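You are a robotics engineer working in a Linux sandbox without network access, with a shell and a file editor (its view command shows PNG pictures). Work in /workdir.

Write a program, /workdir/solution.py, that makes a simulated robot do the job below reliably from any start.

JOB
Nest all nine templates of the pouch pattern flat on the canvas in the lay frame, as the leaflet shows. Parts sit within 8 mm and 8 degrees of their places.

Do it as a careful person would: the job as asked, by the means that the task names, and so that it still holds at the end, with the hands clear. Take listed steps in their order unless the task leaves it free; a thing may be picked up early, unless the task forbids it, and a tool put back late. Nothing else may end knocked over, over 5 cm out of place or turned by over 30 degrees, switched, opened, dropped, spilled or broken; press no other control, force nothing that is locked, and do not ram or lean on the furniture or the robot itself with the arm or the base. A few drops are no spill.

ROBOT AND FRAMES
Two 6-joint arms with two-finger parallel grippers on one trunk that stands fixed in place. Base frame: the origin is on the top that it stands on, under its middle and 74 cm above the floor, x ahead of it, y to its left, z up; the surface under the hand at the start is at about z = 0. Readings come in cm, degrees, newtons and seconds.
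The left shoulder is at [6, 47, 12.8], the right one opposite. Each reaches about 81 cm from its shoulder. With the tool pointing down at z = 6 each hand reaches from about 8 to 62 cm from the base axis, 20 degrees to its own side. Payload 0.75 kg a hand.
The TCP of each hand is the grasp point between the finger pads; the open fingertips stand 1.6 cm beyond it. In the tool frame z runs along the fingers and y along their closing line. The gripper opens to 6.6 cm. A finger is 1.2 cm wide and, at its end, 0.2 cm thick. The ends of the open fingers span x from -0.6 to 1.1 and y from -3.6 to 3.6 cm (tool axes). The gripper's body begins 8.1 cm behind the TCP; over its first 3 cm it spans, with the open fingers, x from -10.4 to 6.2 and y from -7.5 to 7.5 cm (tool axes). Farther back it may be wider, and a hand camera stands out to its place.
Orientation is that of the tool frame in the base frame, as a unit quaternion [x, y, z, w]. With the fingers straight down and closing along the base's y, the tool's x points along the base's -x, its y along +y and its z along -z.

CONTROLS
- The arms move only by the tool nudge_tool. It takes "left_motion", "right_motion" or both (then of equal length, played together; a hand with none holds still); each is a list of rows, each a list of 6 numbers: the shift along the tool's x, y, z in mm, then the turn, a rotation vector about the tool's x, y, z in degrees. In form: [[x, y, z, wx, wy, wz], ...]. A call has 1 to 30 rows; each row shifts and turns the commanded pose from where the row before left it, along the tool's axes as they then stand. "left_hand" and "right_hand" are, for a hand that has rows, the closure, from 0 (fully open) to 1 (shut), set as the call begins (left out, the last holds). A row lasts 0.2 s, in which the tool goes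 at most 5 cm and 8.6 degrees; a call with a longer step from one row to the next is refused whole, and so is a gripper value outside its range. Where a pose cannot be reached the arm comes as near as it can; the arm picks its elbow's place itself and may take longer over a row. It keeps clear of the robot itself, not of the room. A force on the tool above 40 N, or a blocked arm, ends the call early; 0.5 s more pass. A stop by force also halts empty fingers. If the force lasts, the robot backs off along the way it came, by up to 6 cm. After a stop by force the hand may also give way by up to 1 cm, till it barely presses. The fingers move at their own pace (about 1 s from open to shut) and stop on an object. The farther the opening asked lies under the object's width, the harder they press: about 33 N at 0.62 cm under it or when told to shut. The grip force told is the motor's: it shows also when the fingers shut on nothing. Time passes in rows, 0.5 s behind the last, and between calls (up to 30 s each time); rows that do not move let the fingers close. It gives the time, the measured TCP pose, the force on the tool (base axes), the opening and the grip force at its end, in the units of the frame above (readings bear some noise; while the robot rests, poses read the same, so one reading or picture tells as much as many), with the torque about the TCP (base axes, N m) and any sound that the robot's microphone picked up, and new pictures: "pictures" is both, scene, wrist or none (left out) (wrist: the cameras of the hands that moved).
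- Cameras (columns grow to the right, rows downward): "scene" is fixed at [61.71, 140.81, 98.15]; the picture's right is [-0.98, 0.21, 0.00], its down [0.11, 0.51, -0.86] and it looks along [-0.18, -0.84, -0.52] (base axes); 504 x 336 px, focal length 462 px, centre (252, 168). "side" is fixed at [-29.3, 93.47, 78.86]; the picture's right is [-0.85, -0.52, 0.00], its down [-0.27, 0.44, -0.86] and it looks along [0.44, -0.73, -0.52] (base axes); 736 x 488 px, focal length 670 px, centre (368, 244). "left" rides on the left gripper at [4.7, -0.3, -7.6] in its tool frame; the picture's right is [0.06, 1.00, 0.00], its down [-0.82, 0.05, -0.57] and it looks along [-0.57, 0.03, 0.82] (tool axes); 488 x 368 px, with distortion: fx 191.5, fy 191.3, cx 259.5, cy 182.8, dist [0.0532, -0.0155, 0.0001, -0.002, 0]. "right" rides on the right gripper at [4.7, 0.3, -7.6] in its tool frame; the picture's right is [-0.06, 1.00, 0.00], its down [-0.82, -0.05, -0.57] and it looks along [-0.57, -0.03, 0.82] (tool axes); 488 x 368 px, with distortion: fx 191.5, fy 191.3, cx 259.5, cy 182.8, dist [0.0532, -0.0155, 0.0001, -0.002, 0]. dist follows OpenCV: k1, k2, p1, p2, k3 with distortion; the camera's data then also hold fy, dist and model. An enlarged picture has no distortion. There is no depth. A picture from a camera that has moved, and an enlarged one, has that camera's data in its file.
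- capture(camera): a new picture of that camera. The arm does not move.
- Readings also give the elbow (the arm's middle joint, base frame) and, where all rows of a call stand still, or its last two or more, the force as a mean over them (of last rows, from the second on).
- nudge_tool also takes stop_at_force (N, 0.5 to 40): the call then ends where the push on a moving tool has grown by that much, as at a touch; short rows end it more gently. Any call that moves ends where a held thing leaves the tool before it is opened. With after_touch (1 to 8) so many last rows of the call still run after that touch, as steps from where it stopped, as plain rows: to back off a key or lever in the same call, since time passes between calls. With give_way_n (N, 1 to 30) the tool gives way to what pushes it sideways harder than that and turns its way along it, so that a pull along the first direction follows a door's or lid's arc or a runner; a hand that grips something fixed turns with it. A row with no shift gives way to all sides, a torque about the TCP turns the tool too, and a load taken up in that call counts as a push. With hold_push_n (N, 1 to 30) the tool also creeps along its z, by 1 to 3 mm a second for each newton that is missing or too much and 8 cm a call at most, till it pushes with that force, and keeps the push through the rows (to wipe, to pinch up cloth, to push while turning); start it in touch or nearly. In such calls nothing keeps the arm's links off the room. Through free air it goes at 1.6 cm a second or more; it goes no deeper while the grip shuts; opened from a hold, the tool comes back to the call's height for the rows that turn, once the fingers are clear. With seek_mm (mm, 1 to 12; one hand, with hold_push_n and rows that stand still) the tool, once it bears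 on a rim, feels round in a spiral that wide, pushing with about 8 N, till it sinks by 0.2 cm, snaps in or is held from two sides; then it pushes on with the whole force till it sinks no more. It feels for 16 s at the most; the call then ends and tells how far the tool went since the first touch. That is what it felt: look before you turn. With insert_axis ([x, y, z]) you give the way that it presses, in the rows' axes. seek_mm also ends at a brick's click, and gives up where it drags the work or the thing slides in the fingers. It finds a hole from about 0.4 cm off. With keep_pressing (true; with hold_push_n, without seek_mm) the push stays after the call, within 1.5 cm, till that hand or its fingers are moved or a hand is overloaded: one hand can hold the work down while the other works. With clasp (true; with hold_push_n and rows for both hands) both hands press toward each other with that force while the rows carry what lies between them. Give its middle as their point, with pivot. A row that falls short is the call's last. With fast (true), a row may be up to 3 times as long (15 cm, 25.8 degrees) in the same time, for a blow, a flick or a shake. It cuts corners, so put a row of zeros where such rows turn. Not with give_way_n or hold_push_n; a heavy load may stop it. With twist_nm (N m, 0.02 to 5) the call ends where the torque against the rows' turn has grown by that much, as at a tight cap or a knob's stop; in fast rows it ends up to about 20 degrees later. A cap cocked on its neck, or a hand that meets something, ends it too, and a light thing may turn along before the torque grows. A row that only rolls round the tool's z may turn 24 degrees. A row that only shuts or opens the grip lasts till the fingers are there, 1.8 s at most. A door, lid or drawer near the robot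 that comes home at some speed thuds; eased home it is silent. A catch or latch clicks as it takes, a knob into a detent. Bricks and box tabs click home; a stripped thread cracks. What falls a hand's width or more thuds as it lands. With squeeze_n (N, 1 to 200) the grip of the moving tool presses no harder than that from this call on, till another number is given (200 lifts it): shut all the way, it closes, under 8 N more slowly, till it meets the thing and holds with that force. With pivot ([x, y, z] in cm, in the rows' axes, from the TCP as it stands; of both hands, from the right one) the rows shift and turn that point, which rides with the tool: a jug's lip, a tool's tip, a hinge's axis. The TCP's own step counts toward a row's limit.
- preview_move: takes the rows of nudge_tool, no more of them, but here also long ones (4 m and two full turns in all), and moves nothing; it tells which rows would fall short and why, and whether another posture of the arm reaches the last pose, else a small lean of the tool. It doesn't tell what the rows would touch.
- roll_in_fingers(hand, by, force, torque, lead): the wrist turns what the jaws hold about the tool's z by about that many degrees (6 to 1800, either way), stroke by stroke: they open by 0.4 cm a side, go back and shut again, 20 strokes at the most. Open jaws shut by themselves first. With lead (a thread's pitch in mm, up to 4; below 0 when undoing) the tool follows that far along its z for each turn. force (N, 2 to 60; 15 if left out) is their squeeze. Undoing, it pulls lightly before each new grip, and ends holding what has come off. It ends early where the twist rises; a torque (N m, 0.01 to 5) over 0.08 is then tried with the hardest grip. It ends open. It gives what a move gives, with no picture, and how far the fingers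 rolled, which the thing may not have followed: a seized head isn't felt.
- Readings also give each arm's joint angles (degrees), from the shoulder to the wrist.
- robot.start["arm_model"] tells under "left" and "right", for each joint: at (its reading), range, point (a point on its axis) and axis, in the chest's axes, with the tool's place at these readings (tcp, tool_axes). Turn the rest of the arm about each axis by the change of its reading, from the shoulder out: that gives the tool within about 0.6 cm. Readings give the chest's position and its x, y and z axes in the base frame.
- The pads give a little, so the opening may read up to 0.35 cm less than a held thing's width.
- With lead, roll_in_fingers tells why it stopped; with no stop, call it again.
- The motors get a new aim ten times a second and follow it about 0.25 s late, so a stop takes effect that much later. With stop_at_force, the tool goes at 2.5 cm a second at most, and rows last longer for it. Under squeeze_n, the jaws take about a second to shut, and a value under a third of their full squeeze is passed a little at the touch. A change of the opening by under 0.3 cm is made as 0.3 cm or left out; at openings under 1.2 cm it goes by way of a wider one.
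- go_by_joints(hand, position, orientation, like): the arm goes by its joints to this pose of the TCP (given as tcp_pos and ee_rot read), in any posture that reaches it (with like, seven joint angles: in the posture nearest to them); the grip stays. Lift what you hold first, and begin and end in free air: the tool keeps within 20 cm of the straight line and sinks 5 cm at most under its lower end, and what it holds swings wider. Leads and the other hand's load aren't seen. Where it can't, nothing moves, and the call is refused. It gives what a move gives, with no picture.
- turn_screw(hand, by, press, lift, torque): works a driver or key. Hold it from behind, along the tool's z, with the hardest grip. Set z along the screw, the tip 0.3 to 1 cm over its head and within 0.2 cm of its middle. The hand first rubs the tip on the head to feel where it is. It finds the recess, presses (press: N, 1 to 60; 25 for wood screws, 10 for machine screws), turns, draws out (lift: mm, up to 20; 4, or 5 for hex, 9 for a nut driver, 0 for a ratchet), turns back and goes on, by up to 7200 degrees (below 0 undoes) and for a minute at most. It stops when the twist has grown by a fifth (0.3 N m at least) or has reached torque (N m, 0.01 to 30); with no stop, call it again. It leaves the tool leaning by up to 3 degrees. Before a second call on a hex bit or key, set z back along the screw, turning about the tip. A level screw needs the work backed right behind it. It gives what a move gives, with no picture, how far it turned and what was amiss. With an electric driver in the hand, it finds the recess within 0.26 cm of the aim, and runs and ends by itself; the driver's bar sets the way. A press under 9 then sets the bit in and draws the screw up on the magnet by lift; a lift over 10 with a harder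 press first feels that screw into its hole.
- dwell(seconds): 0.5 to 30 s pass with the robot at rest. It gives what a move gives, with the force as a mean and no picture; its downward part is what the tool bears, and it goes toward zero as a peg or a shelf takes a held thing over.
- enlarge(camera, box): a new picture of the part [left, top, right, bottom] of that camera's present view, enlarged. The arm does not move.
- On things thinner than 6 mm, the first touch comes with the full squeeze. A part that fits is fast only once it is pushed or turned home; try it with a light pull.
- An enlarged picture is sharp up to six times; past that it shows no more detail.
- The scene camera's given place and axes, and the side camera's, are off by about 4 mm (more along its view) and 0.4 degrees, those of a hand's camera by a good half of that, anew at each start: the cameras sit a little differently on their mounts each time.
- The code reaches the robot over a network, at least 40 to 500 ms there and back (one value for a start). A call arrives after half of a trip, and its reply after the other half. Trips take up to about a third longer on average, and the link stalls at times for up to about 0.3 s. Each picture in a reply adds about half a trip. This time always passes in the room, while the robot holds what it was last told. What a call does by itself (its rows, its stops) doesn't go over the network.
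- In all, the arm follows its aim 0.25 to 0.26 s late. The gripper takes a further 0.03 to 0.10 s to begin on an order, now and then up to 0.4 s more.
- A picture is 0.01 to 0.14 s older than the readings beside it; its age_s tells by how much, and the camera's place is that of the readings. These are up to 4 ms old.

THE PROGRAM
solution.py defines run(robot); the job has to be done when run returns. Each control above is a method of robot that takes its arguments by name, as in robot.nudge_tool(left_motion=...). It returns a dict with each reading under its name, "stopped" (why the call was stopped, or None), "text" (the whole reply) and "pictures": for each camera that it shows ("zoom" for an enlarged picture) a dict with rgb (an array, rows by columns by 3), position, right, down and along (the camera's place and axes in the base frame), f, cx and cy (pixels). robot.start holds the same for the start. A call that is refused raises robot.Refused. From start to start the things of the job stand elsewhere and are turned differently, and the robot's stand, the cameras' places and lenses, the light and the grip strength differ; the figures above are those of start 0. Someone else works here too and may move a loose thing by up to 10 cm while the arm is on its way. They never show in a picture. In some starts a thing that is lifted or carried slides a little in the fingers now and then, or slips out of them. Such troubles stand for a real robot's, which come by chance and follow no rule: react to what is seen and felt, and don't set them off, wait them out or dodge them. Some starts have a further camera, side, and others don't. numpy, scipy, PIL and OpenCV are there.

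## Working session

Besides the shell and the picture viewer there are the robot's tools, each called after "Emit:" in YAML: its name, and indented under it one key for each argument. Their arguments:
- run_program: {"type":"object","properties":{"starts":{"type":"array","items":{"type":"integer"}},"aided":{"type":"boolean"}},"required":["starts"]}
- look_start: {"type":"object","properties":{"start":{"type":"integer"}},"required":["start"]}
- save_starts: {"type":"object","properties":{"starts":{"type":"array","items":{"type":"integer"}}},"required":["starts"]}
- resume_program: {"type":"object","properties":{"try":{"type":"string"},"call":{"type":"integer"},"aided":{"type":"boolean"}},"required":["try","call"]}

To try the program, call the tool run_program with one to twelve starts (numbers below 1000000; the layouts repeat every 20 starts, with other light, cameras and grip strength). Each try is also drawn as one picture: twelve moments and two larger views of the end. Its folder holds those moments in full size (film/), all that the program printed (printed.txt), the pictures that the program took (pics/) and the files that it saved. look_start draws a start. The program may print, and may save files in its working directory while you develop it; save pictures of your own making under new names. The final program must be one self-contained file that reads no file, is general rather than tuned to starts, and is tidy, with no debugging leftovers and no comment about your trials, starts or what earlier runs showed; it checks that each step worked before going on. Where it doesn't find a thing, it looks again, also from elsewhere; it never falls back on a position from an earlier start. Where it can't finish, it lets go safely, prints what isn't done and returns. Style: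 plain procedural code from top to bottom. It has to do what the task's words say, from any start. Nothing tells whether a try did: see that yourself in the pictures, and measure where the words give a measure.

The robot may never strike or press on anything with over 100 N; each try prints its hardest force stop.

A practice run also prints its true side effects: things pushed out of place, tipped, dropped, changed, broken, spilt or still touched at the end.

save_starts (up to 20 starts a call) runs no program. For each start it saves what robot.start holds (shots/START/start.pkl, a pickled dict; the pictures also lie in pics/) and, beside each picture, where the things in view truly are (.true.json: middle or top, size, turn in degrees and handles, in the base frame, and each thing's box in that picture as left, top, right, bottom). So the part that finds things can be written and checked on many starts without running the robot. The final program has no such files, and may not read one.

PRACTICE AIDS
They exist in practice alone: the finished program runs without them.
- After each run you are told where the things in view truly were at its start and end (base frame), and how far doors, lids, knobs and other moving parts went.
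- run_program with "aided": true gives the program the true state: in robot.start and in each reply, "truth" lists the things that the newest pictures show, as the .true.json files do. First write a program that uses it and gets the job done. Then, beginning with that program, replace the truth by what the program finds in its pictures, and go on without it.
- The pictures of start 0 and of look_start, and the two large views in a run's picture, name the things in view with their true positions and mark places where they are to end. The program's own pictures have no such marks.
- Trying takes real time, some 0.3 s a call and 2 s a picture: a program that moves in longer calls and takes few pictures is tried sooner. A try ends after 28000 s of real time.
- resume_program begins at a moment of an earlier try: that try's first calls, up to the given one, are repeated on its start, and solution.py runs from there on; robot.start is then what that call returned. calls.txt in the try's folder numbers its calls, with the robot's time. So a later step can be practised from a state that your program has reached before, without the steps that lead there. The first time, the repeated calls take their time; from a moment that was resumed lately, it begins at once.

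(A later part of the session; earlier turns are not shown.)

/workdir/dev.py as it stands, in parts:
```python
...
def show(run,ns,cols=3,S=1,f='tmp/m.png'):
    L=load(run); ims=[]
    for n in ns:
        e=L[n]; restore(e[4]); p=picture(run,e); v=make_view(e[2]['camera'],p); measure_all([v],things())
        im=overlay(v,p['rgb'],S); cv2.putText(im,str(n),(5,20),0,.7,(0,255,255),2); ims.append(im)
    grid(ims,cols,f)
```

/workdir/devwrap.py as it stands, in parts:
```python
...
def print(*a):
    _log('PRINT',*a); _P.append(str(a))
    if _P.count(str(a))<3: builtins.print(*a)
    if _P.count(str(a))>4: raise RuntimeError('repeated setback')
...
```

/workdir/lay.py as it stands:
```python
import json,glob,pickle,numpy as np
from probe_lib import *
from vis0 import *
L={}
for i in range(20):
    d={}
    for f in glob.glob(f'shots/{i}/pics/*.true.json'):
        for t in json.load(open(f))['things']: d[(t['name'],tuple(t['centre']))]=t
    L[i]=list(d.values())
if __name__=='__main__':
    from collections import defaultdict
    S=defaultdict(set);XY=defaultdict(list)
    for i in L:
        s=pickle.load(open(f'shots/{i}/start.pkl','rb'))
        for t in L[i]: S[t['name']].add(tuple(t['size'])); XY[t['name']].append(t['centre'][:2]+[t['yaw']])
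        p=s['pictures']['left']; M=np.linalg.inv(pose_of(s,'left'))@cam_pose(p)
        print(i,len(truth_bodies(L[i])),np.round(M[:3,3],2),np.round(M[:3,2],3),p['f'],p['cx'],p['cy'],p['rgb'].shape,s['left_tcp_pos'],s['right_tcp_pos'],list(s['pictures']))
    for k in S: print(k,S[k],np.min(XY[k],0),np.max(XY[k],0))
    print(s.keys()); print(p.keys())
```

```bash
cd /workdir && cat src/e_plan.py src/f_job.py
```

```text
# ------------------------------------------------------------------- planning

LAID = CANVAS + THICKNESS - RAIL_TOP
HOVER = 6.
# Tool poses that take a knob's head between the fingertips, relative to its template.
HEADINGS, PITCHES = np.array([(h, p) for h in range(0, 360, 10) for p in (-15, -8, 0, 8, 16, 24, 31, 38)]).T
GRASPS = np.array([pointing(0, 0, 1.6, h, p) @ shift(-.2, 0, -.65) for h, p in zip(HEADINGS, PITCHES)])
rests = {}


def place_of(name):
    """Where the leaflet wants a template, relative to the frame."""
    x, y, turn, _ = LAY[name]
    return shift(x, y, LAID, turn)


def in_frame(name):
    return inv(pose["frame"]) @ where(name)


def footprint(name, matrix):
    return carry(matrix, OUTLINE[kind(name)]) * (1, 1, 0)


def lodgers(name):
    """The other templates that lie in or on the frame."""
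    return [other for other in things() if other not in ("frame", name) and other not in holder
            and (abs(footprint(other, in_frame(other))[:, :2]) < FRAME_OUTER).all(1).any()]


def gaps(name, matrix, shifts, others=None):
    """For each shift of a pose in the frame: the gaps to the rails and to each template there."""
    others = {other: in_frame(other) for other in lodgers(name)} if others is None else others
    polygon = footprint(name, matrix)
    rails = np.minimum(FRAME_INNER - polygon.max(0)[:2] - shifts, FRAME_INNER + polygon.min(0)[:2] + shifts)
    return np.column_stack([rails] + [gap(polygon, footprint(*other), shifts) for other in others.items()])


def square(half, pitch):
    steps = np.arange(-half, half + pitch / 2, pitch)
    return np.array([(x, y) for x in steps for y in steps])


def resting_pose(name):
    """A template's place, moved a little toward the rails and earlier templates to leave room for later ones."""
    if name not in rests:
        shifts, polygon = square(.3, .025), footprint(name, place_of(name))
        room = gaps(name, place_of(name), shifts, rests)
        cost = (100 * np.maximum(.11 - room, 0) ** 2 + np.maximum(.35 - room, 0) ** 2).sum(1) + 3 * (shifts ** 2).sum(1)
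        for other in set(LAY) - {name, *rests}:
            room = gap(polygon, footprint(other, place_of(other)), shifts)
            if room[len(room) // 2] < .3:
                cost += 2 * (.8 - room) ** 2
        rests[name] = shift(*shifts[cost.argmin()]) @ place_of(name)
    return rests[name]


def entry_pose(name, rest):
    """Where to lower a template with most room before it slides to rest, and that room."""
    shifts = square(2, .05)
    room = gaps(name, rest, shifts)
    best = np.argmin(np.exp(-room / .2).sum(1) + .05 * norm(shifts, axis=1))
    return shift(*shifts[best]) @ rest, room[best].min()


def grasp_costs(hand, name, matrix):
    """The cost of each grasp on a template that lies at a pose."""
    tools = matrix @ GRASPS
    cost = np.maximum(strain(hand, tools), strain(hand, shift(z=HOVER) @ tools))
    cost += crowding(tools, known_free=matrix[0, 3] + 4) + (PITCHES / 24) ** 4 + (PITCHES / 40) ** 2
    if name == "gusset":
        cost += 8 * np.cos(HEADINGS * DEG) ** 4
    return cost


def blindness(hand, name, matrix):
    """A cost for each grasp by how little the camera would see of the rails and templates round a pose."""
    points, directions = [], []
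    for other in ("frame", *lodgers(name)):
        edges = EDGES[kind(other)][EDGES[kind(other)][:, 6] == 0]
        points.extend(carry(pose[other], edges[:, :3]))
        directions.extend(edges[:, 3:6] @ pose[other][:2, :3].T)
    cameras = matrix @ GRASPS @ mount[hand]
    sight = np.array(points) - cameras[:, None, :3, 3]
    right, down, ahead = np.moveaxis(sight @ cameras[:, :3, :3], -1, 0)
    clear = (abs(right) < 1.1 * ahead) & (down > -.88 * ahead) & (down < .15 * abs(right) - .22 * ahead)
    weights = clear * (sight[..., 2] / norm(sight, axis=-1)) ** 4
    return 4 / (1 + np.linalg.eigvalsh(np.einsum("gp,pi,pj->gij", weights, directions, directions))[:, 0])


def laying_costs(name, goal, exact):
    """For each hand and way round, the cost of each grasp at the end of a move."""
    costs = {}
    for hand in HANDS:
        for turn in (0, 180) if name in SAME_BOTH_WAYS else (0,):
            costs[hand, turn] = grasp_costs(hand, name, goal @ shift(yaw=turn))
            if exact:
                costs[hand, turn] += blindness(hand, name, goal @ shift(yaw=turn))
    return costs


def best_grasp(name, start, costs):
    """Cost, hand, grasp and way round for taking a template from a pose, given the costs of laying it."""
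    totals = {key: cost + .5 * grasp_costs(key[0], name, start) for key, cost in costs.items()}
    hand, turn = min(totals, key=lambda key: totals[key].min())
    return totals[hand, turn].min(), hand, GRASPS[totals[hand, turn].argmin()], turn


def free_spots(name):
    """Poses on bare canvas where a template can wait to be taken anew."""
    shifts, spots = square(12, 3), []
    for turn in range(0, 360, 30):
        for y in (0, -6.7):
            matrix = shift(0, y, LAID, turn)
            spots += [shift(*offset) @ matrix for offset in shifts[gaps(name, matrix, shifts).min(1) > .2]]
    return spots


def plan(name):
    """Cost, hand, grasp, way round and the spot on the way (if any) for laying a template."""
    costs = laying_costs(name, pose["frame"] @ place_of(name), True)
    best = *best_grasp(name, pose[name], costs), None
    if best[0] > 4:
        spots = free_spots(name)
        for i in chance.permutation(len(spots))[:80]:
            spot = pose["frame"] @ spots[i]
            cost, *how = best_grasp(name, pose[name], laying_costs(name, spot, False))
            cost += 3 + best_grasp(name, spot, costs)[0]
            if cost < best[0]:
                best = cost, *how, spots[i]
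    return best


def choose_frame_end():
    """The frame looks the same from both ends; lay the pattern the way that is easier to reach."""
    totals = []
    for _ in range(2):
        turn_round("frame")
        costs = [best_grasp(name, pose[name], laying_costs(name, pose["frame"] @ place_of(name), False))[0]
                 for name in LAY if name in pose]
        totals.append(np.minimum(costs, 12).sum())
    if totals[0] < totals[1]:
        turn_round("frame")


def viewpoint(hand, x, y, height):
    """Cost and tool pose for looking at a point on the table."""
    options = np.array([shift(x, y, height, heading) @ pointing(-6 - height * np.tan(pitch * DEG), 0, 0, 0, pitch)
                        for heading in range(0, 360, 15) for pitch in (-8, 0, 8, 16)])
    cost = strain(hand, options) + crowding(options) + 10 * (1 + options[:, 2, 2]) + chance.uniform(0, .3, len(options))
    cost += .5 * np.abs(wrap(yaw_of(options) + 90 * SIDE[hand])) / 90
    return cost.min(), options[cost.argmin()]


# -------------------------------------------------------------------- looking

MIDDLE = [[110, 0, 410, 228]]
WIDE = [[50, 0, 460, 310]]
HALVES = [[10, 0, 270, 198], [228, 0, 488, 198]]
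# Points on the table to search round: the boards and the frame, then the rest.
SEARCH = [(36, 37), (36, -31), (34, 4), (36, 25), (36, -20), (34, -4), (36, 48), (36, -43), (24, 30), (24, -30),
          (48, 30), (48, -30), (22, 12), (22, -12), (44, 12), (44, -12), (30, 58), (30, -56), (48, 48), (48, -46)]
calibrated, confirmed = set(), set()


def zoom(robot, hand, box):
    return robot.enlarge(camera=hand, box=box)["pictures"]["zoom"]


def measure_all(views, names):
    """Measure things, the best seen first. Gives those found, and those clearly missing."""
    found, missing = set(), set()
    pairs = [(len(showing(view, name)[0]), i, name) for i, view in enumerate(views) for name in names]
    for _, i, name in sorted(pairs, reverse=True):
        result = measure(views[i], name)
        if result:
            found.add(name)
        elif result is not None and in_view(views[i], name) > (.12 if name == "frame" else .25):
            missing.add(name)
    return found, missing - found


def look(robot, hand, boxes):
    """Bring the filter up to date from a hand's camera, and forget what is no longer there."""
    if held(hand) and opening[hand] < 1.2:
        forget(held(hand))
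    if held(hand):
        loosen(held(hand), spread(.02, .02, .2, .2))
    views = [make_view(hand, zoom(robot, hand, box)) for box in boxes]
    found, missing = measure_all(views, things())
    if missing - set(holder) and not found - set(holder):
        loosen(hand, spread(.5, .5, 2, 2))
        again, missing = measure_all(views, missing)
        found |= again
    for name in missing:
        loosen(name, spread(.4, .2, 4, 6))
    again, missing = measure_all(views, missing)
    found |= again
    for name in missing - set(holder):
        forget(name)
    confirmed.update(name for name in found if sum(in_view(view, name) for view in views) > .55)
    return views, found


def search(robot, x, y, height, hands=HANDS):
    """Look at a point on the table with the hand that sees it best, and find what is missing there."""
    _, goal, hand = min(((*viewpoint(hand, x, y, height), hand) for hand in hands if not held(hand)),
                        key=lambda option: option[0] - y * SIDE[option[2]] / 100)
    make_room(robot, hand)
    travel(robot, hand, goal, 0)
    if hand not in calibrated:
        if opening[hand] < 6.3 or not fit_mount(make_view(hand, zoom(robot, hand, MIDDLE[0]), False)):
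            return
        calibrated.add(hand)
    find_missing(look(robot, hand, MIDDLE if height > 26 else WIDE)[0])


def find_missing(views):
    for view in views:
        for name in ("frame", *LAY):
            if name not in pose:
                discover(view, name, name in last_seen)


def survey(robot):
    """Find every thing that is missing: where it was last, then all over, then all over from lower down."""
    missing = [name for name in ("frame", *LAY) if name not in pose]
    points = [(*last_seen[name][:2, 3], 22) for name in missing if name in last_seen]
    points += [(x, y, height if abs(y) > 15 else 23) for height in (29, 20) for x, y in SEARCH]
    for point in points:
        if len(things()) == len(LAY) + 1:
            return
        search(robot, *point)


# ------------------------------------------------------------ taking and laying

NARROW, LET_GO = .42, .52


def require(*names):
    for name in names:
        if name not in pose:
            raise Setback(f"the {name} is not where it was")


def misfit(hand, goal):
    """How far (cm) the tool, or a corner of what it holds, is from where the goal puts it."""
    points = load_of(hand) if held(hand) else 3 * np.vstack([np.eye(3)[:2], -np.eye(3)[:2]])
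    return norm((carry(tool(hand), points) - carry(goal, points)) * (1, 1, .7), axis=1).max()


def settle(robot, hand, goal, tolerance, closure=None, learn=True):
    """Go straight to a pose, and correct by the readings till it is reached."""
    for _ in range(4):
        follow(robot, hand, line(tool(hand), goal), closure, learn)
        if misfit(hand, goal) < tolerance:
            return


def pick(robot, hand, name, grasp):
    planned = pose[name]
    make_room(robot, hand)
    travel(robot, hand, shift(z=HOVER + 2) @ planned @ grasp, 0)
    find_missing(look(robot, hand, WIDE)[0])
    for lift, tolerance in ((3, .3), (0, .16)):
        for _ in range(4):
            require(name)
            moved = unscrew(inv(planned) @ pose[name])
            if norm(moved[:3]) > 3 or norm(moved[3:]) > 15 * DEG:
                raise Setback(f"the {name} has moved")
            settle(robot, hand, shift(z=lift) @ pose[name] @ grasp, tolerance / 1.5, NARROW)
            found = look(robot, hand, MIDDLE)[1]
            if name in found and misfit(hand, shift(z=lift) @ pose[name] @ grasp) < tolerance:
                break
        require(name)
        if misfit(hand, shift(z=lift) @ pose[name] @ grasp) > 2 * tolerance:
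            raise Setback(f"the fingers did not get to the knob of the {name}")
    confirmed.clear()
    work_fingers(robot, hand, 1)
    if not 1.35 < opening[hand] < 2:
        work_fingers(robot, hand, NARROW)
        raise Setback(f"the fingers missed the knob of the {name}")
    believe(name, inv(tool(hand)) @ pose[name], spread(.12, .1, 1, 1.5))
    holder[name] = hand


def heights(name):
    """How far the corners of a template are above where they would lie on the canvas."""
    return carry(in_frame(name), OUTLINE[kind(name)])[:, 2] - LAID


def bring(robot, hand, name, target, tolerance, learn=True):
    """Move the held template to a pose in the frame and look. Gives how far off it is."""
    settle(robot, hand, pose["frame"] @ target @ inv(pose[name]), tolerance, learn=learn)
    for other in lodgers(name) if heights(name).min() < .6 else ():
        loosen(other, spread(.04, 0, 0, .3))
    found = look(robot, hand, HALVES)[1]
    require(name, "frame")
    if name not in found:
        raise Setback(f"the {name} does not show in the fingers")
    return misfit(hand, pose["frame"] @ target @ inv(pose[name]))


def corner_tolerance(name):
    return .11 + .005 * norm(OUTLINE[kind(name)], axis=1).max()


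def lower(robot, hand, name, rest):
    """Carry the held template over and lower it where it has most room."""
    follow(robot, hand, line(tool(hand), raised(tool(hand), SAFE_HEIGHT)))
    travel(robot, hand, pose["frame"] @ shift(z=HOVER) @ entry_pose(name, rest)[0] @ inv(pose[name]))
    loosen(name, spread(.05, .05, .7, .7))
    look(robot, hand, WIDE)
    require(name, "frame")
    for _ in range(10):
        entry, room = entry_pose(name, rest)
        if room < .05:
            raise Setback(f"there is no room for the {name}")
        off = bring(robot, hand, name, shift(z=1) @ entry, np.clip(room / 3, .08, .2))
        if off > .35 or gaps(name, in_frame(name), np.zeros((1, 2))).min() < min(room / 2.5, .3):
            continue
        bring(robot, hand, name, shift(z=.12) @ entry, corner_tolerance(name))
        if heights(name).max() < .34 and gaps(name, in_frame(name), np.zeros((1, 2))).min() > -.08:
            return
    raise Setback(f"the {name} did not go down")


def slide(robot, hand, name, rest):
    """Slide the held template over the canvas to rest, let go, and look at it from above."""
    tolerance = corner_tolerance(name)
    for _ in range(3):
        if bring(robot, hand, name, shift(z=.06) @ rest, tolerance * .75, False) < tolerance:
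            break
    work_fingers(robot, hand, LET_GO)
    believe(name, where(name), spread(.25, .1, 1, 1.5))
    del holder[name]
    confirmed.clear()
    follow(robot, hand, line(tool(hand), shift(z=HOVER) @ tool(hand)))
    search(robot, *(pose["frame"] @ shift(*rest[:2, 3] * .8))[:2, 3], 15, [hand])


# -------------------------------------------------------------------- the job

def in_place(name):
    if name not in pose or "frame" not in pose or name in holder:
        return False
    off = inv(place_of(name)) @ in_frame(name)
    turn = abs(wrap(2 * yaw_of(off)) / 2 if name in SAME_BOTH_WAYS else yaw_of(off))
    return norm(off[:2, 3]) < .55 and turn < 4 and heights(name).max() < .25


def nearly_home(name):
    """Whether a template lies flat so near its place that it only has to be slid there."""
    off = inv(place_of(name)) @ in_frame(name)
    return norm(off[:2, 3]) < 1 and abs(yaw_of(off)) < 8 and heights(name).max() < .25


def next_template():
    """Of the earliest open step, one out of easy reach goes first; a neighbour in its way before it."""
    due = [name for name in LAY if not in_place(name)]
    plans = {name: plan(name) for name in due if LAY[name][3] == LAY[due[0]][3]}
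    name = max(plans, key=lambda name: 0 if plans[name][4] is None else plans[name][0])
    if plans[name][4] is None and entry_pose(name, resting_pose(name))[1] < .17 and lodgers(name):
        room = gaps(name, resting_pose(name), np.zeros((1, 2)))[0, 2:]
        ideal = gaps(name, resting_pose(name), np.zeros((1, 2)), {o: resting_pose(o) for o in lodgers(name)})[0, 2:]
        intrusion = np.minimum(ideal, .4) - room
        other = lodgers(name)[intrusion.argmax()]
        if intrusion.max() > .12 and shoves.count(other) < 2:
            shoves.append(other)
            return other, plan(other)
    return name, plans[name]


shoves = []


def move_next(robot):
    name, (cost, hand, grasp, turn, spot) = next_template()
    if cost > 100:
        raise Setback(f"the {name} is out of reach")
    if turn:
        turn_round(name)
    rest = resting_pose(name) if spot is None else spot
    only_slide = spot is None and nearly_home(name)
    pick(robot, hand, name, shift(yaw=turn) @ grasp)
    if not only_slide:
        lower(robot, hand, name, rest)
    slide(robot, hand, name, rest)


def run(robot):
    for hand in HANDS:
        believe(hand, np.eye(4), spread(.6, .6, 3, 3))
        mount[hand] = nominal_mount(hand)
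    note(robot.start)
    for hand in HANDS:
        jump(robot, hand, parking(hand))
    survey(robot)
    choose_frame_end()
    for _ in range(22):
        try:
            for hand in HANDS:
                if held(hand):
                    lower(robot, hand, held(hand), resting_pose(held(hand)))
                    slide(robot, hand, held(hand), resting_pose(held(hand)))
            survey(robot)
            require("frame", *LAY)
            if not all(map(in_place, LAY)):
                move_next(robot)
            elif confirmed >= set(LAY):
                break
            else:
                search(robot, *pose[min(set(LAY) - confirmed)][:2, 3], 16)
        except Setback as setback:
            print(setback)
    for hand in HANDS:
        travel(robot, hand, parking(hand))
    print("not done:", [name for name in LAY if not in_place(name)])
```

```bash
cd /workdir && cat devwrap.py dev.py ed.py build.sh; ls runs | tail -30
```

```text
# ---- development wrapper
import pickle, time, traceback, builtins
_T=[]; _S=[]; _n=[0]; _t=[0]
def _log(*a): _T.append(f'{_n[0]} {_t[0]:.0f}s '+' '.join(str(x) for x in a))
np.set_printoptions(precision=2,suppress=True,linewidth=250)
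def _nice(T):
    v=unscrew(T); return np.r_[v[:3],v[3:]/DEG]
class _R:
    def __init__(s,r): s.r=r; s.start=r.start; s.Refused=r.Refused
    def __getattr__(s,k):
        def f(**kw):
            _n[0]+=1; r=getattr(s.r,k)(**kw); _t[0]=r.get('t',_t[0])
            if k=='enlarge':
                p=r['pictures']['zoom']
                _S.append(('pic',_n[0],kw,{a:p[a] for a in('f','cx','cy')},pickle.loads(pickle.dumps(dict(pose=pose,holder=holder,mount=mount,reading=reading,opening=opening,doubt=doubt.astype(np.float32))))))
            else:
                _S.append(('move',_n[0],{a:b for a,b in r.items() if a not in('pictures','text','truth')},dict(command)))
                if r['stopped'] or 'out of reach' in r['text']: _log('STOP',r['text'][:300].replace('\n','; '))
            return r
        return f
def _wrap(name,before=None,after=None):
    f=globals()[name]
    def g(*a,**k):
        b=before(*a,**k) if before else None
        r=f(*a,**k)
        if after: after(b,r,*a,**k)
        return r
    globals()[name]=g
_fits=[]
_wrap('fit',after=lambda b,r,v,n,*a: r and not a and _fits.append(f'{n[:2]}{n[-1] if n[-1] in "12" else ""}{r[0]*100:.0f}'))
def _alook(b,r,robot,h,boxes):
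    _log('  look',h[0],'d',_nice(inv(b)@pose[h]),*_fits); _fits.clear()
_wrap('look',lambda robot,h,boxes:pose[h].copy(),_alook)
_wrap('discover',after=lambda b,r,v,n,rough: r and _log('found',n,_nice(pose[n])))
_wrap('forget',lambda n:_log('FORGET',n))
_wrap('search',lambda robot,*a:_log('search',np.array(a[:3])))
_wrap('pick',lambda robot,h,n,g:_log('PICK',h,n,'pitch',round(np.degrees(np.arcsin(np.clip(-g[2,0],-1,1)))),'head',round(yaw_of(g))),lambda b,r,robot,h,n,g:_log('  held',opening[h]))
_wrap('lower',lambda robot,h,n,s:_log('LOWER',n,'' if s is rests.get(n) else 'aside'))
_wrap('slide',lambda robot,h,n,s:_log('SLIDE',n),lambda b,r,robot,h,n,s:n in pose and 'frame' in pose and _log('  LAID',n,_nice(inv(s)@in_frame(n))))
_wrap('settle',lambda *a,**k:_n[0],lambda b,r,robot,h,g,tol,*a,**k:_log('  settle',_n[0]-b,f'{misfit(h,g):.2f}/{tol:.2f}'))
_wrap('bring',after=lambda b,r,robot,h,n,t,*a,**k:_log(f'  bring z{t[2,3]-LAID:.2f} off {r:.2f}',_nice(inv(t)@in_frame(n)),f'gap {gaps(n,in_frame(n),np.zeros((1,2))).min():.2f} h {heights(n).min():.2f} {heights(n).max():.2f}'))
_P=[]
def print(*a):
    _log('PRINT',*a); _P.append(str(a))
    if _P.count(str(a))<3: builtins.print(*a)
    if _P.count(str(a))>4: raise RuntimeError('repeated setback')
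_run=run
def run(robot):
    try: _run(_R(robot))
    except Exception: _log(traceback.format_exc()); builtins.print(traceback.format_exc()[-200:])
    finally:
        for n in LAY:
            if n in pose and 'frame' in pose: _log('END',n,_nice(inv(place_of(n))@in_frame(n)))
        open('trace.txt','w').write('\n'.join(_T)+'\n'); pickle.dump(_S,open('log.pkl','wb'))
import pickle,glob,time,sys
for f in sorted(glob.glob('/workdir/src/[a-f]_*.py')): exec(open(f).read())
import lay,vis0
def reset():
    pose.clear();holder.clear();last_seen.clear();doubt[:]=0
    for h in HANDS: believe(h,np.eye(4),spread(.6,.6,3,3)); mount[h]=nominal_mount(h)
def truth(i):
    o={};n=0
    for k,T in vis0.truth_bodies(lay.L[i%20],.4):
        if k=='side': n+=1;k=f'side {n}'
        o[k]=T
    return o
def pics(run):
    return {e[1]:e[2] for e in pickle.load(open(run+'/log.pkl','rb')) if e[0]=='pic'}
def overlay(view,rgb,S=2,names=None):
    im=cv2.resize(np.ascontiguousarray(rgb[:,:,::-1]),None,fx=S,fy=S,interpolation=cv2.INTER_CUBIC)
    m=cv2.resize(np.isnan(view['grey']).astype(np.uint8),None,fx=S,fy=S,interpolation=cv2.INTER_NEAREST)
    im[m>0]=im[m>0]//2+np.uint8([40,0,40])
    for n in names or things():
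        e,sl=showing(view,n)
        if len(e)==0: continue
        px,nr,slope=linearise(view,e,seen_from(view,n)[0]); st,off,sh=contrast(view,px,nr,e[:,6]>0,2)
        for a,s_,h in zip(px,st.max(1),sh):
            cv2.circle(im,tuple(int(v) for v in (a+.5)*S*8-4),8,(0,200,0) if s_>0 else (0,0,255) if h else (255,0,255),-1,cv2.LINE_AA,3)
    return im
def grid(ims,cols,f):
    H=max(i.shape[0] for i in ims);W=max(i.shape[1] for i in ims)
    ims=[cv2.copyMakeBorder(i,0,H-i.shape[0],0,W-i.shape[1],0) for i in ims]
    while len(ims)%cols: ims.append(ims[0]*0)
    cv2.imwrite(f,np.vstack([np.hstack(ims[r:r+cols]) for r in range(0,len(ims),cols)]))
np.set_printoptions(precision=2,suppress=True,linewidth=200)
def nice(T):
    v=unscrew(T); return np.r_[v[:3],v[3:]/DEG]
def load(run):
    L=pickle.load(open(run+'/log.pkl','rb')); F=sorted(glob.glob(run+'/pics/*_zoom.png'),key=lambda f:int(f.split('/')[-1].split('_')[0])); P=[e for e in L if e[0]=='pic']
    if len(F)!=len(P): print('pics',len(F),len(P))
    for e,f in zip(P,F): e[3]['file']=f
    return {e[1]:e for e in L}
def restore(S):
    for k in('pose','holder','mount','reading','opening'): globals()[k].clear(); globals()[k].update(pickle.loads(pickle.dumps(S[k])))
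    doubt[:]=S['doubt']
def picture(run,e):
    return dict(e[3],rgb=cv2.imread(e[3]['file'])[:,:,::-1])
def show(run,ns,cols=3,S=1,f='tmp/m.png'):
    L=load(run); ims=[]
    for n in ns:
        e=L[n]; restore(e[4]); p=picture(run,e); v=make_view(e[2]['camera'],p); measure_all([v],things())
        im=overlay(v,p['rgb'],S); cv2.putText(im,str(n),(5,20),0,.7,(0,255,255),2); ims.append(im)
    grid(ims,cols,f)
def sub(f,a,b,end=None):
    f='/workdir/src/'+[x for x in __import__('os').listdir('/workdir/src') if x[0]==f][0]
    s=open(f).read(); assert s.count(a)==1,(s.count(a),a)
    if end is not None: a=s[s.index(a):s.index(end,s.index(a)) if end else None]
    open(f,'w').write(s.replace(a,b))
#!/bin/sh
cd /workdir; cat src/[a-f]_*.py > solution.py
[ "$1" = final ] || cat devwrap.py >> solution.py
python -m py_compile solution.py && wc -l solution.py
003_start0
004_start0
005_start0
006_start0
007_start1
007_start10
007_start12
007_start13
007_start15
007_start16
007_start18
007_start19
007_start2
007_start3
007_start5
007_start8
008_start1
008_start13
008_start8
009_start104
009_start211
009_start317
010_start0
011_start0
011_start1
011_start2
011_start5
```

```bash
cd /workdir; cat lay.py; ls runs/011_start2 runs/011_start2/film; cat runs/011_start2/trace.txt | grep -v "  look\|  settle" | head -120
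```

```text
import json,glob,pickle,numpy as np
from probe_lib import *
from vis0 import *
L={}
for i in range(20):
    d={}
    for f in glob.glob(f'shots/{i}/pics/*.true.json'):
        for t in json.load(open(f))['things']: d[(t['name'],tuple(t['centre']))]=t
    L[i]=list(d.values())
if __name__=='__main__':
    from collections import defaultdict
    S=defaultdict(set);XY=defaultdict(list)
    for i in L:
        s=pickle.load(open(f'shots/{i}/start.pkl','rb'))
        for t in L[i]: S[t['name']].add(tuple(t['size'])); XY[t['name']].append(t['centre'][:2]+[t['yaw']])
        p=s['pictures']['left']; M=np.linalg.inv(pose_of(s,'left'))@cam_pose(p)
        print(i,len(truth_bodies(L[i])),np.round(M[:3,3],2),np.round(M[:3,2],3),p['f'],p['cx'],p['cy'],p['rgb'].shape,s['left_tcp_pos'],s['right_tcp_pos'],list(s['pictures']))
    for k in S: print(k,S[k],np.min(XY[k],0),np.max(XY[k],0))
    print(s.keys()); print(p.keys())
runs/011_start2:
calls.txt
film
film.png
log.pkl
pics
printed.txt
solution.py
trace.txt

runs/011_start2/film:
00_0s.png
01_31s.png
02_55s.png
03_85s.png
04_110s.png
05_146s.png
06_198s.png
07_261s.png
08_322s.png
09_398s.png
10_502s.png
11_613s.png
2 4s search [36 37 29]
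5 8s found gusset [38.46 50.61  1.1   0.    0.    4.75]
5 8s found face [49.16 40.04  1.1   0.   -0.   95.08]
5 8s found pocket [ 27.74  41.27   1.1    0.    -0.   178.53]
5 8s found flap [38.34 39.06  1.1   0.   -0.   94.94]
5 8s search [ 36 -31  29]
8 15s found tab [  22.54  -31.57    1.1    -0.     -0.   -145.73]
8 15s found side 1 [ 34.31 -31.06   1.1   -0.     0.   -86.32]
8 15s found body [ 41.69 -20.49   1.1   -0.     0.01 -85.87]
8 15s found sole [ 30.52 -21.02   1.1    0.    -0.    94.34]
8 15s search [34  4 23]
10 24s search [36 25 29]
12 31s found frame [38.97  8.01  1.8  -0.    0.   91.01]
12 31s search [ 36 -20  29]
15 40s found side 2 [ 20.65 -21.24   1.1    0.    -0.     0.77]
15 40s PICK left gusset pitch -8 head -90
25 55s   held 1.64
25 55s LOWER gusset 
34 70s   bring z1.00 off 0.23 [ 0.16 -0.11  0.1   0.47 -0.09 -0.11] gap 1.06 h 1.07 1.14
37 72s   bring z0.12 off 0.10 [ 0.06 -0.08  0.02 -0.02 -0.14  0.01] gap 1.05 h 0.11 0.17
37 72s SLIDE gusset
40 74s   bring z0.06 off 0.05 [ 0.    0.03 -0.03 -0.05  0.04 -0.08] gap 0.03 h 0.02 0.04
42 78s search [44.66 10.1  15.  ]
45 86s   LAID gusset [ 0.08 -0.03  0.02  0.07 -0.27 -0.1 ]
45 86s PICK right tab pitch -15 head -80
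56 107s   held 1.64
56 107s LOWER tab 
64 120s   bring z1.00 off 0.16 [ 0.07  0.03 -0.16  0.09 -0.83  0.11] gap 0.18 h 0.80 0.88
68 123s   bring z0.12 off 0.13 [-0.1  -0.04  0.02  0.27  0.13  0.28] gap 0.12 h 0.12 0.15
68 123s SLIDE tab
72 126s   bring z0.06 off 0.08 [ 0.04  0.01 -0.07  0.04  0.14  0.21] gap 0.08 h -0.02 -0.00
74 130s search [44.54 -1.95 15.  ]
77 139s   LAID tab [ 0.03  0.03 -0.04 -0.04 -0.17  0.32]
77 139s PICK right side 1 pitch 8 head 40
86 157s   held 1.64
86 157s LOWER side 1 aside
92 168s   bring z1.00 off 0.27 [-0.09 -0.01  0.34 -0.19 -0.21  0.01] gap 1.30 h 1.31 1.36
98 174s   bring z0.12 off 0.12 [-0.05 -0.01 -0.09 -0.66  0.59  0.06] gap 1.35 h -0.04 0.10
98 174s SLIDE side 1
103 178s   bring z0.06 off 0.12 [-0.03  0.01  0.12 -0.41  0.28 -0.29] gap 1.35 h 0.14 0.22
105 183s search [32.69  3.01 15.  ]
107 187s   LAID side 1 [-0.04  0.54  0.09 -0.23  0.17 -0.89]
107 187s PICK left side 1 pitch 0 head -40
116 206s   held 1.64
116 206s LOWER side 1 
122 217s   bring z1.00 off 0.18 [ 0.1   0.12  0.09  0.4  -0.26  0.16] gap 0.86 h 1.04 1.12
126 220s   bring z0.12 off 0.06 [0.02 0.03 0.   0.15 0.17 0.25] gap 0.95 h 0.10 0.14
126 220s SLIDE side 1
130 223s   bring z0.06 off 0.04 [-0.02 -0.01  0.02 -0.32  0.21  0.28] gap 0.06 h 0.05 0.11
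132 228s search [39.61 18.   15.  ]
134 232s   LAID side 1 [ 0.02 -0.02  0.08 -0.23  0.66  0.06]
134 232s PICK left face pitch 0 head 0
143 252s   held 1.64
143 252s LOWER face 
150 269s   bring z1.00 off 0.11 [-0.04 -0.07 -0.05 -0.05  0.2   0.2 ] gap 0.91 h 0.92 0.96
155 273s   bring z0.12 off 0.09 [-0.01 -0.01 -0.11 -0.11  0.03  0.09] gap 0.95 h 0.00 0.02
155 273s SLIDE face
161 279s   bring z0.06 off 0.47 [ 0.39  0.09  0.26  0.54 -0.17 -0.12] gap 0.02 h 0.27 0.38
167 285s   bring z0.06 off 0.19 [ 0.12  0.1   0.1   0.32 -0.1  -0.08] gap 0.03 h 0.13 0.20
171 288s   bring z0.06 off 0.09 [0.05 0.05 0.07 0.05 0.12 0.01] gap 0.07 h 0.12 0.15
173 292s search [39.56 12.3  15.  ]
175 294s   LAID face [ 0.01  0.03  0.12 -0.17  0.44  0.14]
175 294s PICK right side 2 pitch 0 head 40
180 305s FORGET side 2
180 305s PRINT the side 2 is not where it was
180 305s search [ 21.69 -21.35  22.  ]
183 311s found side 2 [ 23.61 -29.63   0.89   0.98   1.02   0.95]
183 311s PICK right side 2 pitch -8 head 60
191 322s   held 1.64
191 322s LOWER side 2 
199 336s   bring z1.00 off 0.21 [-0.19 -0.06 -0.07  0.15  0.01 -0.02] gap 0.80 h 0.92 0.95
203 339s   bring z0.12 off 0.06 [ 0.01 -0.02  0.06  0.15  0.16 -0.02] gap 1.00 h 0.16 0.19
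203 339s SLIDE side 2
207 342s   bring z0.06 off 0.05 [-0.04 -0.01  0.02  0.03 -0.09 -0.12] gap 0.05 h 0.07 0.08
209 347s search [39.27 -2.74 15.  ]
212 354s   LAID side 2 [ 0.03 -0.02  0.06  0.35  0.37 -0.13]
212 354s PICK right body pitch 16 head 160
219 364s   held 1.64
219 364s LOWER body 
228 376s   bring z1.00 off 0.45 [-0.14  0.16  0.52 -0.5   0.13  0.25] gap 0.48 h 1.47 1.58
232 379s   bring z1.00 off 0.16 [-0.    0.14 -0.06 -0.16  0.09 -0.15] gap 0.60 h 0.91 0.96
236 382s   bring z0.12 off 0.13 [-0.04  0.09  0.08  0.29  0.17  0.11] gap 0.59 h 0.16 0.24
236 382s SLIDE body
240 386s   bring z0.06 off 0.06 [ 0.02 -0.03  0.05  0.01  0.05  0.06] gap 0.19 h 0.10 0.11
242 390s search [39.39  3.5  15.  ]
244 392s   LAID body [ 0.05 -0.08  0.09 -0.25 -0.24  0.2 ]
244 392s PICK left pocket pitch -8 head 170
255 413s   held 1.64
255 413s LOWER pocket 
265 430s   bring z1.00 off 0.19 [-0.09  0.16 -0.05  0.11 -0.12 -0.02] gap 0.16 h 0.94 0.96
271 436s   bring z0.12 off 0.30 [ 0.18  0.08  0.26  0.57 -0.53 -0.01] gap 0.24 h 0.33 0.44
276 440s   bring z1.00 off 0.06 [ 0.04 -0.03  0.01  0.24 -0.21 -0.01] gap 0.22 h 0.99 1.03
282 446s   bring z0.12 off 0.08 [ 0.06  0.05 -0.01  0.04 -0.25  0.08] gap 0.29 h 0.09 0.13
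282 446s SLIDE pocket
287 450s   bring z0.06 off 0.07 [ 0.01  0.03  0.06 -0.06 -0.05  0.3 ] gap 0.08 h 0.11 0.12
289 455s search [32.68 -1.5  15.  ]
292 467s   LAID pocket [-0.13  0.03  0.11 -0.15  0.5   0.31]
292 467s PICK right sole pitch -15 head 10
302 487s   held 1.64
302 487s LOWER sole 
312 509s   bring z1.00 off 0.17 [ 0.07 -0.01 -0.16 -0.54 -0.16 -0.26] gap 0.19 h 0.79 0.88
318 514s   bring z0.12 off 0.16 [ 0.06 -0.06 -0.11 -0.28 -0.42  0.3 ] gap 0.14 h -0.05 0.06
318 514s SLIDE sole
322 517s   bring z0.06 off 0.10 [ 0.08 -0.02  0.02 -0.06 -0.34  0.21] gap -0.02 h 0.04 0.12
324 522s search [32.83  6.02 15.  ]
327 534s   LAID sole [-0.04 -0.09  0.15 -0.12  0.65 -0.  ]
327 534s PICK left gusset pitch 8 head 90
337 554s   held 1.64
337 554s SLIDE gusset
340 556s   bring z0.06 off 0.11 [-0.01 -0.09  0.06  0.31 -0.   -0.02] gap -0.05 h 0.11 0.13
342 560s search [44.81  9.93 15.  ]
344 566s   LAID gusset [-0.04 -0.04  0.11  0.26  0.14  0.02]
344 566s PICK right tab pitch -15 head 0
359 596s   held 1.61
359 596s LOWER tab 
362 600s PRINT there is no room for the tab
362 600s LOWER tab 
365 604s PRINT there is no room for the tab
365 604s LOWER tab 
368 607s PRINT there is no room for the tab
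```

View /workdir/start0/pics/000_side.png

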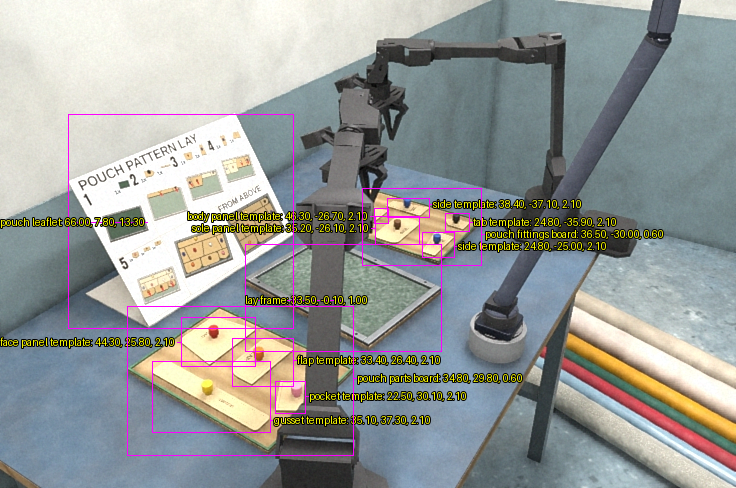

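View /workdir/runs/011_start2/film.png

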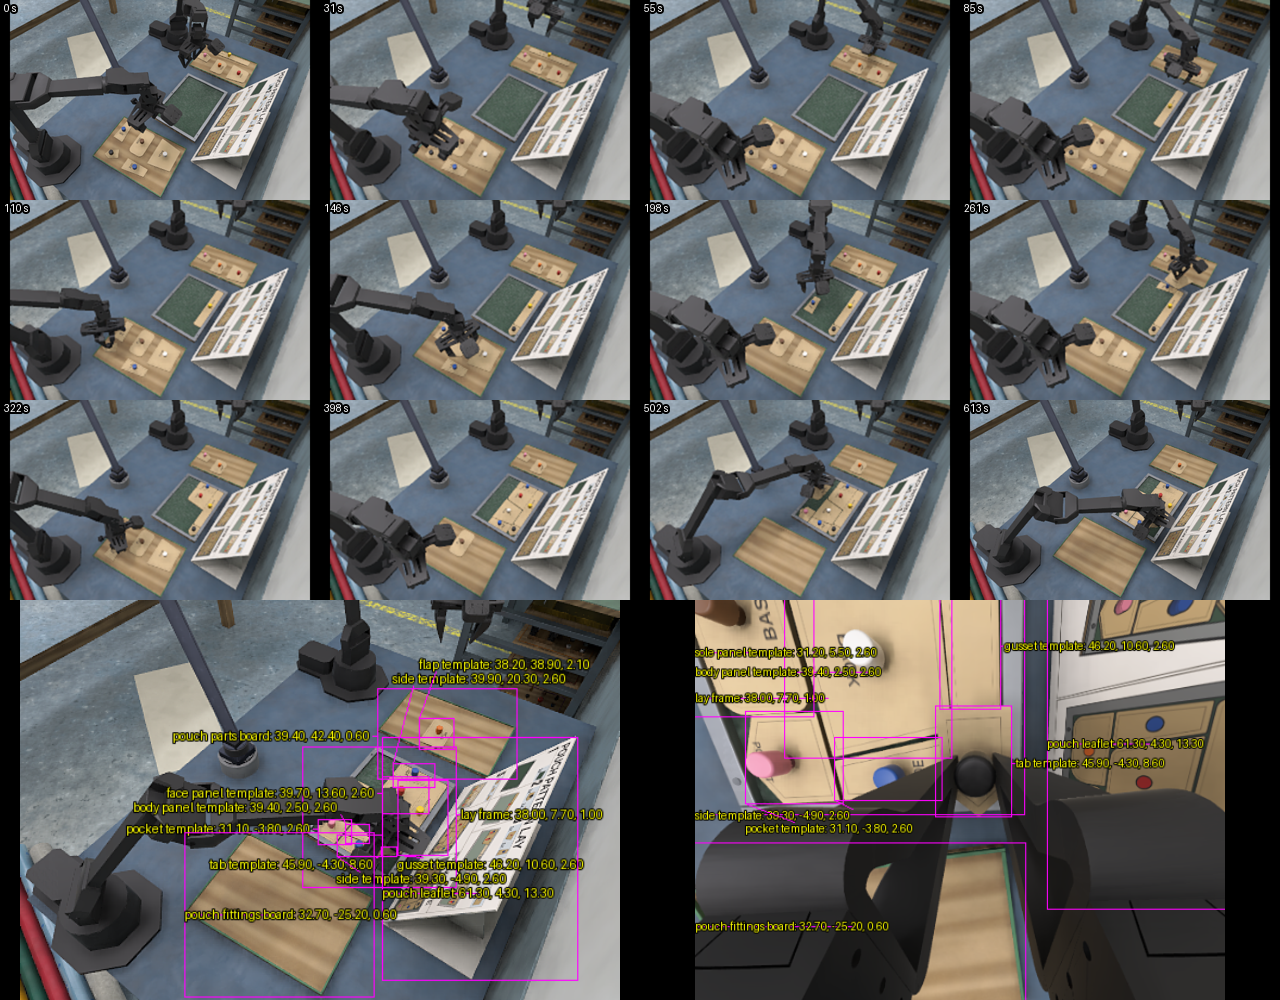

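```bash
cd /workdir && cat runs/011_start2/printed.txt; head -c 1500 runs/011_start2/calls.txt; sed -n 1,60p runs/011_start0/trace.txt | cut -c1-200
```

```text
the side 2 is not where it was
there is no room for the tab
there is no room for the tab
e "solution.py", line 1218, in print
    if _P.count(str(a))>4: raise RuntimeError('repeated setback')
                           ^^^^^^^^^^^^^^^^^^^^^^^^^^^^^^^^^^^^^^
RuntimeError: repeated setback

1 2.1 s go_by_joints
2 4.0 s go_by_joints
3 8.2 s nudge_tool
4 8.2 s enlarge
5 8.3 s enlarge
6 15.3 s nudge_tool
7 15.3 s enlarge
8 15.4 s enlarge
9 23.9 s nudge_tool
10 23.9 s enlarge
11 31.0 s nudge_tool
12 31.0 s enlarge
13 37.3 s nudge_tool
14 39.6 s nudge_tool
15 39.7 s enlarge
16 43.2 s nudge_tool
17 46.5 s nudge_tool
18 46.6 s enlarge
19 48.8 s nudge_tool
20 50.2 s nudge_tool
21 51.5 s nudge_tool
22 51.5 s enlarge
23 53.4 s nudge_tool
24 53.4 s enlarge
25 55.2 s nudge_tool
26 57.8 s nudge_tool
27 64.3 s nudge_tool
28 65.1 s nudge_tool
29 65.1 s enlarge
30 67.6 s nudge_tool
31 68.9 s nudge_tool
32 70.2 s nudge_tool
33 70.3 s enlarge
34 70.4 s enlarge
35 72.1 s nudge_tool
36 72.2 s enlarge
37 72.2 s enlarge
38 73.9 s nudge_tool
39 74.0 s enlarge
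40 74.1 s enlarge
41 75.9 s nudge_tool
42 78.5 s nudge_tool
43 85.0 s nudge_tool
44 86.2 s nudge_tool
45 86.2 s enlarge
46 90.5 s nudge_tool
47 97.1 s nudge_tool
48 97.1 s enlarge
49 99.6 s nudge_tool
50 99.6 s enlarge
51 101.5 s nudge_tool
52 102.8 s nudge_tool
53 104.2 s nudge_tool
54 105.5 s nudge_tool
55 105.6 s enlarge
56 107.4 s nudge_tool
57 109.9 s nudge_tool
58 114.5 s nudge_tool
59 114.5 s enlarge
60 117.0 s nudge_tool
61 118.3 s nudge_tool
62 119.7 s nudge_tool
63 119.7 s enlarge
64 120.0 s enlarge
65 121.4 s nudge_tool
66 122.8 s nudge_tool
67 122.8 s enlarge
68 122.9 s enlarge
69 124.3 s nudge_tool
70 125.7 s nudge_tool
71 125.7 s enlarge
72 125.8 s enlarge
73 127.7 s nudge_tool
74 130.2 s nudge_tool
75 136.8 s nudge2 4s search [36 37 29]
5 8s   look l d [0. 0. 0. 0. 0. 0.]
5 8s found gusset [  35.46   36.77    1.1     0.      0.   -178.64]
5 8s found pocket [ 23.26  28.58   1.1    0.     0.   -56.23]
5 8s found flap [34.53 25.77  1.1  -0.    0.   91.1 ]
5 8s search [ 36 -31  29]
8 15s   look r d [0. 0. 0. 0. 0. 0.]
8 15s found tab [ 24.14 -34.36   1.1    0.     0.    -2.38]
8 15s found side 1 [ 37.8  -35.59   1.1    0.     0.   -92.81]
8 15s found body [ 46.24 -26.25   1.1    0.     0.01 -92.69]
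8 15s found sole [ 35.07 -25.48   1.1    0.     0.   -92.4 ]
8 15s search [34  4 23]
10 24s   look l d [ 0. -0. -0.  0.  0.  0.]
10 24s found frame [ 34.28  -0.51   1.8    0.     0.   175.31]
10 24s search [36 25 29]
12 30s   look l d [-0.07  0.32  0.02  0.66 -0.15  3.25] fr100 gu100 fl100 po100
12 30s found face [44.55 25.41  1.1   0.   -0.01 87.54]
12 30s search [ 36 -20  29]
15 36s   look r d [ 0.32  0.02  0.3   0.54  0.1  -1.07] fr100 bo100 so100 si1100 ta100
15 36s found side 2 [ 24.25 -24.92   1.1    0.    -0.    -1.53]
15 36s PICK left gusset pitch 24 head 100
18 44s   look l d [-0.15 -0.17  0.08  0.3  -0.39  0.17] gu99 fr76 fl100 fa99 po100
19 47s   settle 1 0.13/0.20
20 47s   look l d [-0.09  0.03 -0.01  0.04  0.31 -0.01] gu100 fa91 fl100
22 50s   settle 2 0.10/0.11
23 50s   look l d [-0.02 -0.02 -0.04  0.02 -0.24  0.03] gu98 fl100
24 52s   held 1.64
24 52s LOWER gusset 
27 60s   look l d [-0.    0.06  0.02  0.21  0.08 -0.09] gu84 fr100
30 66s   settle 3 0.18/0.20
32 66s   look l d [-0.6  -0.32 -0.51  1.03 -0.38  0.33] gu98 gu98 fr100 fr64
32 66s   bring z1.00 off 0.69 [ 0.15  0.35  0.68  0.3  -0.62 -0.93] gap 0.44 h 1.55 1.81
33 67s   settle 1 0.13/0.20
35 67s   look l d [-0.02 -0.23 -0.1  -0.9   0.62 -0.35] gu99 gu99 fr55 fr75
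35 67s   bring z1.00 off 0.45 [ 0.37 -0.08  0.13 -0.79  0.4   0.49] gap 0.95 h 1.02 1.23
36 69s   settle 1 0.08/0.20
38 69s   look l d [-0.01 -0.09  0.   -0.32  0.16 -0.16] gu100 gu99 fr71 fr47
38 69s   bring z1.00 off 0.18 [ 0.09  0.09 -0.   -0.18  0.16  0.32] gap 0.82 h 0.96 1.03
42 74s   settle 4 0.66/0.17
44 74s   look l d [ 0.01 -0.07  0.01 -0.12  0.09 -0.12] gu99 gu100 fr63 fr58
44 74s   bring z0.12 off 0.60 [-0.07  0.26  0.74  0.14 -0.06  0.08] gap 0.70 h 0.84 0.87
45 76s   settle 1 0.17/0.20
47 76s   look l d [ 0.08 -0.06 -0.06 -0.28  0.19 -0.24] gu100 gu100 fr65 fr50
47 76s   bring z1.00 off 0.29 [ 0.12 -0.15 -0.14 -0.31 -0.16  0.36] gap 1.06 h 0.82 0.90
51 82s   settle 4 0.53/0.17
53 82s   look l d [-0.06  0.01 -0.2   0.49 -0.29  0.13] gu98 gu100 fr67 fr55
53 82s   bring z0.12 off 0.68 [-0.1   0.03  0.88  0.44 -0.27 -0.51] gap 0.84 h 0.94 1.07
54 83s   settle 1 0.13/0.20
56 83s   look l d [ 0.04 -0.2  -0.09  0.16 -0.11  0.17] gu100 gu100 fr63 fr78
56 83s   bring z1.00 off 0.19 [ 0.1  -0.05  0.08  0.28 -0.27 -0.34] gap 0.96 h 1.02 1.14
60 89s   settle 4 0.71/0.17
62 89s   look l d [-0.06 -0.11 -0.03  0.18 -0.13  0.31] gu98 gu100 fr88 fr44
62 89s   bring z0.12 off 0.77 [-0.04  0.29  0.94  0.85 -0.14 -0.52] gap 0.58 h 1.01 1.12
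63 90s   settle 1 0.11/0.20
65 90s   look l d [ 0.05 -0.12 -0.05  0.04 -0.13  0.36] gu100 gu99 fr87 fr72
65 90s   bring z1.00 off 0.29 [ 0.16 -0.1   0.14  0.19 -0.12 -0.51] gap 0.97 h 1.11 1.17
69 96s   settle 4 0.81/0.17
71 96s   look l d [-0.01 -0.04  0.01  0.06 -0.    0.  ] gu98 gu100 fr80 fr50
71 96s   bring z0.12 off 0.77 [ 0.03  0.31  0.96  0.65 -0.19 -0.1 ] gap 0.64 h 1.03 1.14
73 100s   settle 2 0.16/0.20
```

```bash
cd /workdir && cat > t30.py <<'E'
exec(open('dev.py').read())
show('runs/011_start0',[27,31,32,43,44],cols=3,S=1)
E
python t30.py; python -c "
import cv2;print(cv2.imread('/workdir/tmp/m.png').shape)"; sed -n 1,40p runs/011_start5/trace.txt | cut -c1-170 | tail -28
```

```text
(744, 1464, 3)
8 17s search [34  4 23]
10 26s   look l d [ 0. -0.  0.  0. -0. -0.]
10 26s found frame [ 34.18   2.69   1.8   -0.     0.   169.6 ]
10 26s search [36 25 29]
12 33s   look l d [-0.01 -0.23 -0.08  0.02 -0.08 -0.13] fr100 fa100 fl100 gu100 po100
12 33s search [ 36 -20  29]
15 39s   look r d [ 0.31  0.35  0.03  1.72 -1.7   1.3 ] fr100 bo100 so100 si1100
15 39s found side 2 [ 21.73 -29.99   1.1    0.    -0.    15.57]
15 39s PICK left gusset pitch 16 head 100
19 57s   look l d [-0.24  0.25  0.06 -1.58 -1.18  0.  ] gu100
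20 60s   settle 1 0.15/0.20
21 60s   look l d [-0.    0.01 -0.03 -0.14 -0.14 -0.01] gu100
24 65s   settle 3 0.05/0.11
25 65s   look l d [-0.04 -0.   -0.01  0.02  0.09 -0.07] gu100
26 67s   held 1.68
26 67s LOWER gusset 
31 84s   look l d [ 0.1  -0.12  0.26  2.15  1.11  0.18] gu99 fr100
32 87s   settle 1 0.10/0.20
34 87s   look l d [ 0.1  -0.02  0.05 -0.45  0.26 -0.25] gu100 gu99 fr100
34 87s   bring z1.00 off 0.22 [ 0.05 -0.16 -0.11 -0.51  0.28  0.24] gap 1.05 h 0.81 0.96
35 89s   settle 1 0.15/0.17
37 89s   look l d [ 0.01 -0.1  -0.06 -0.26  0.11 -0.01] gu100 gu100 fr100
37 89s   bring z0.12 off 0.22 [ 0.16  0.05  0.13 -0.11  0.12  0.35] gap 0.85 h 0.22 0.27
37 89s SLIDE gusset
38 92s   settle 1 0.10/0.13
40 92s   look l d [ 0.04 -0.07 -0.05 -0.16  0.01 -0.15] gu100 gu100 fr100
40 92s   bring z0.06 off 0.23 [ 0.17 -0.08  0.1  -0.18  0.1   0.2 ] gap 0.12 h 0.14 0.19
41 94s   settle 1 0.10/0.13
```

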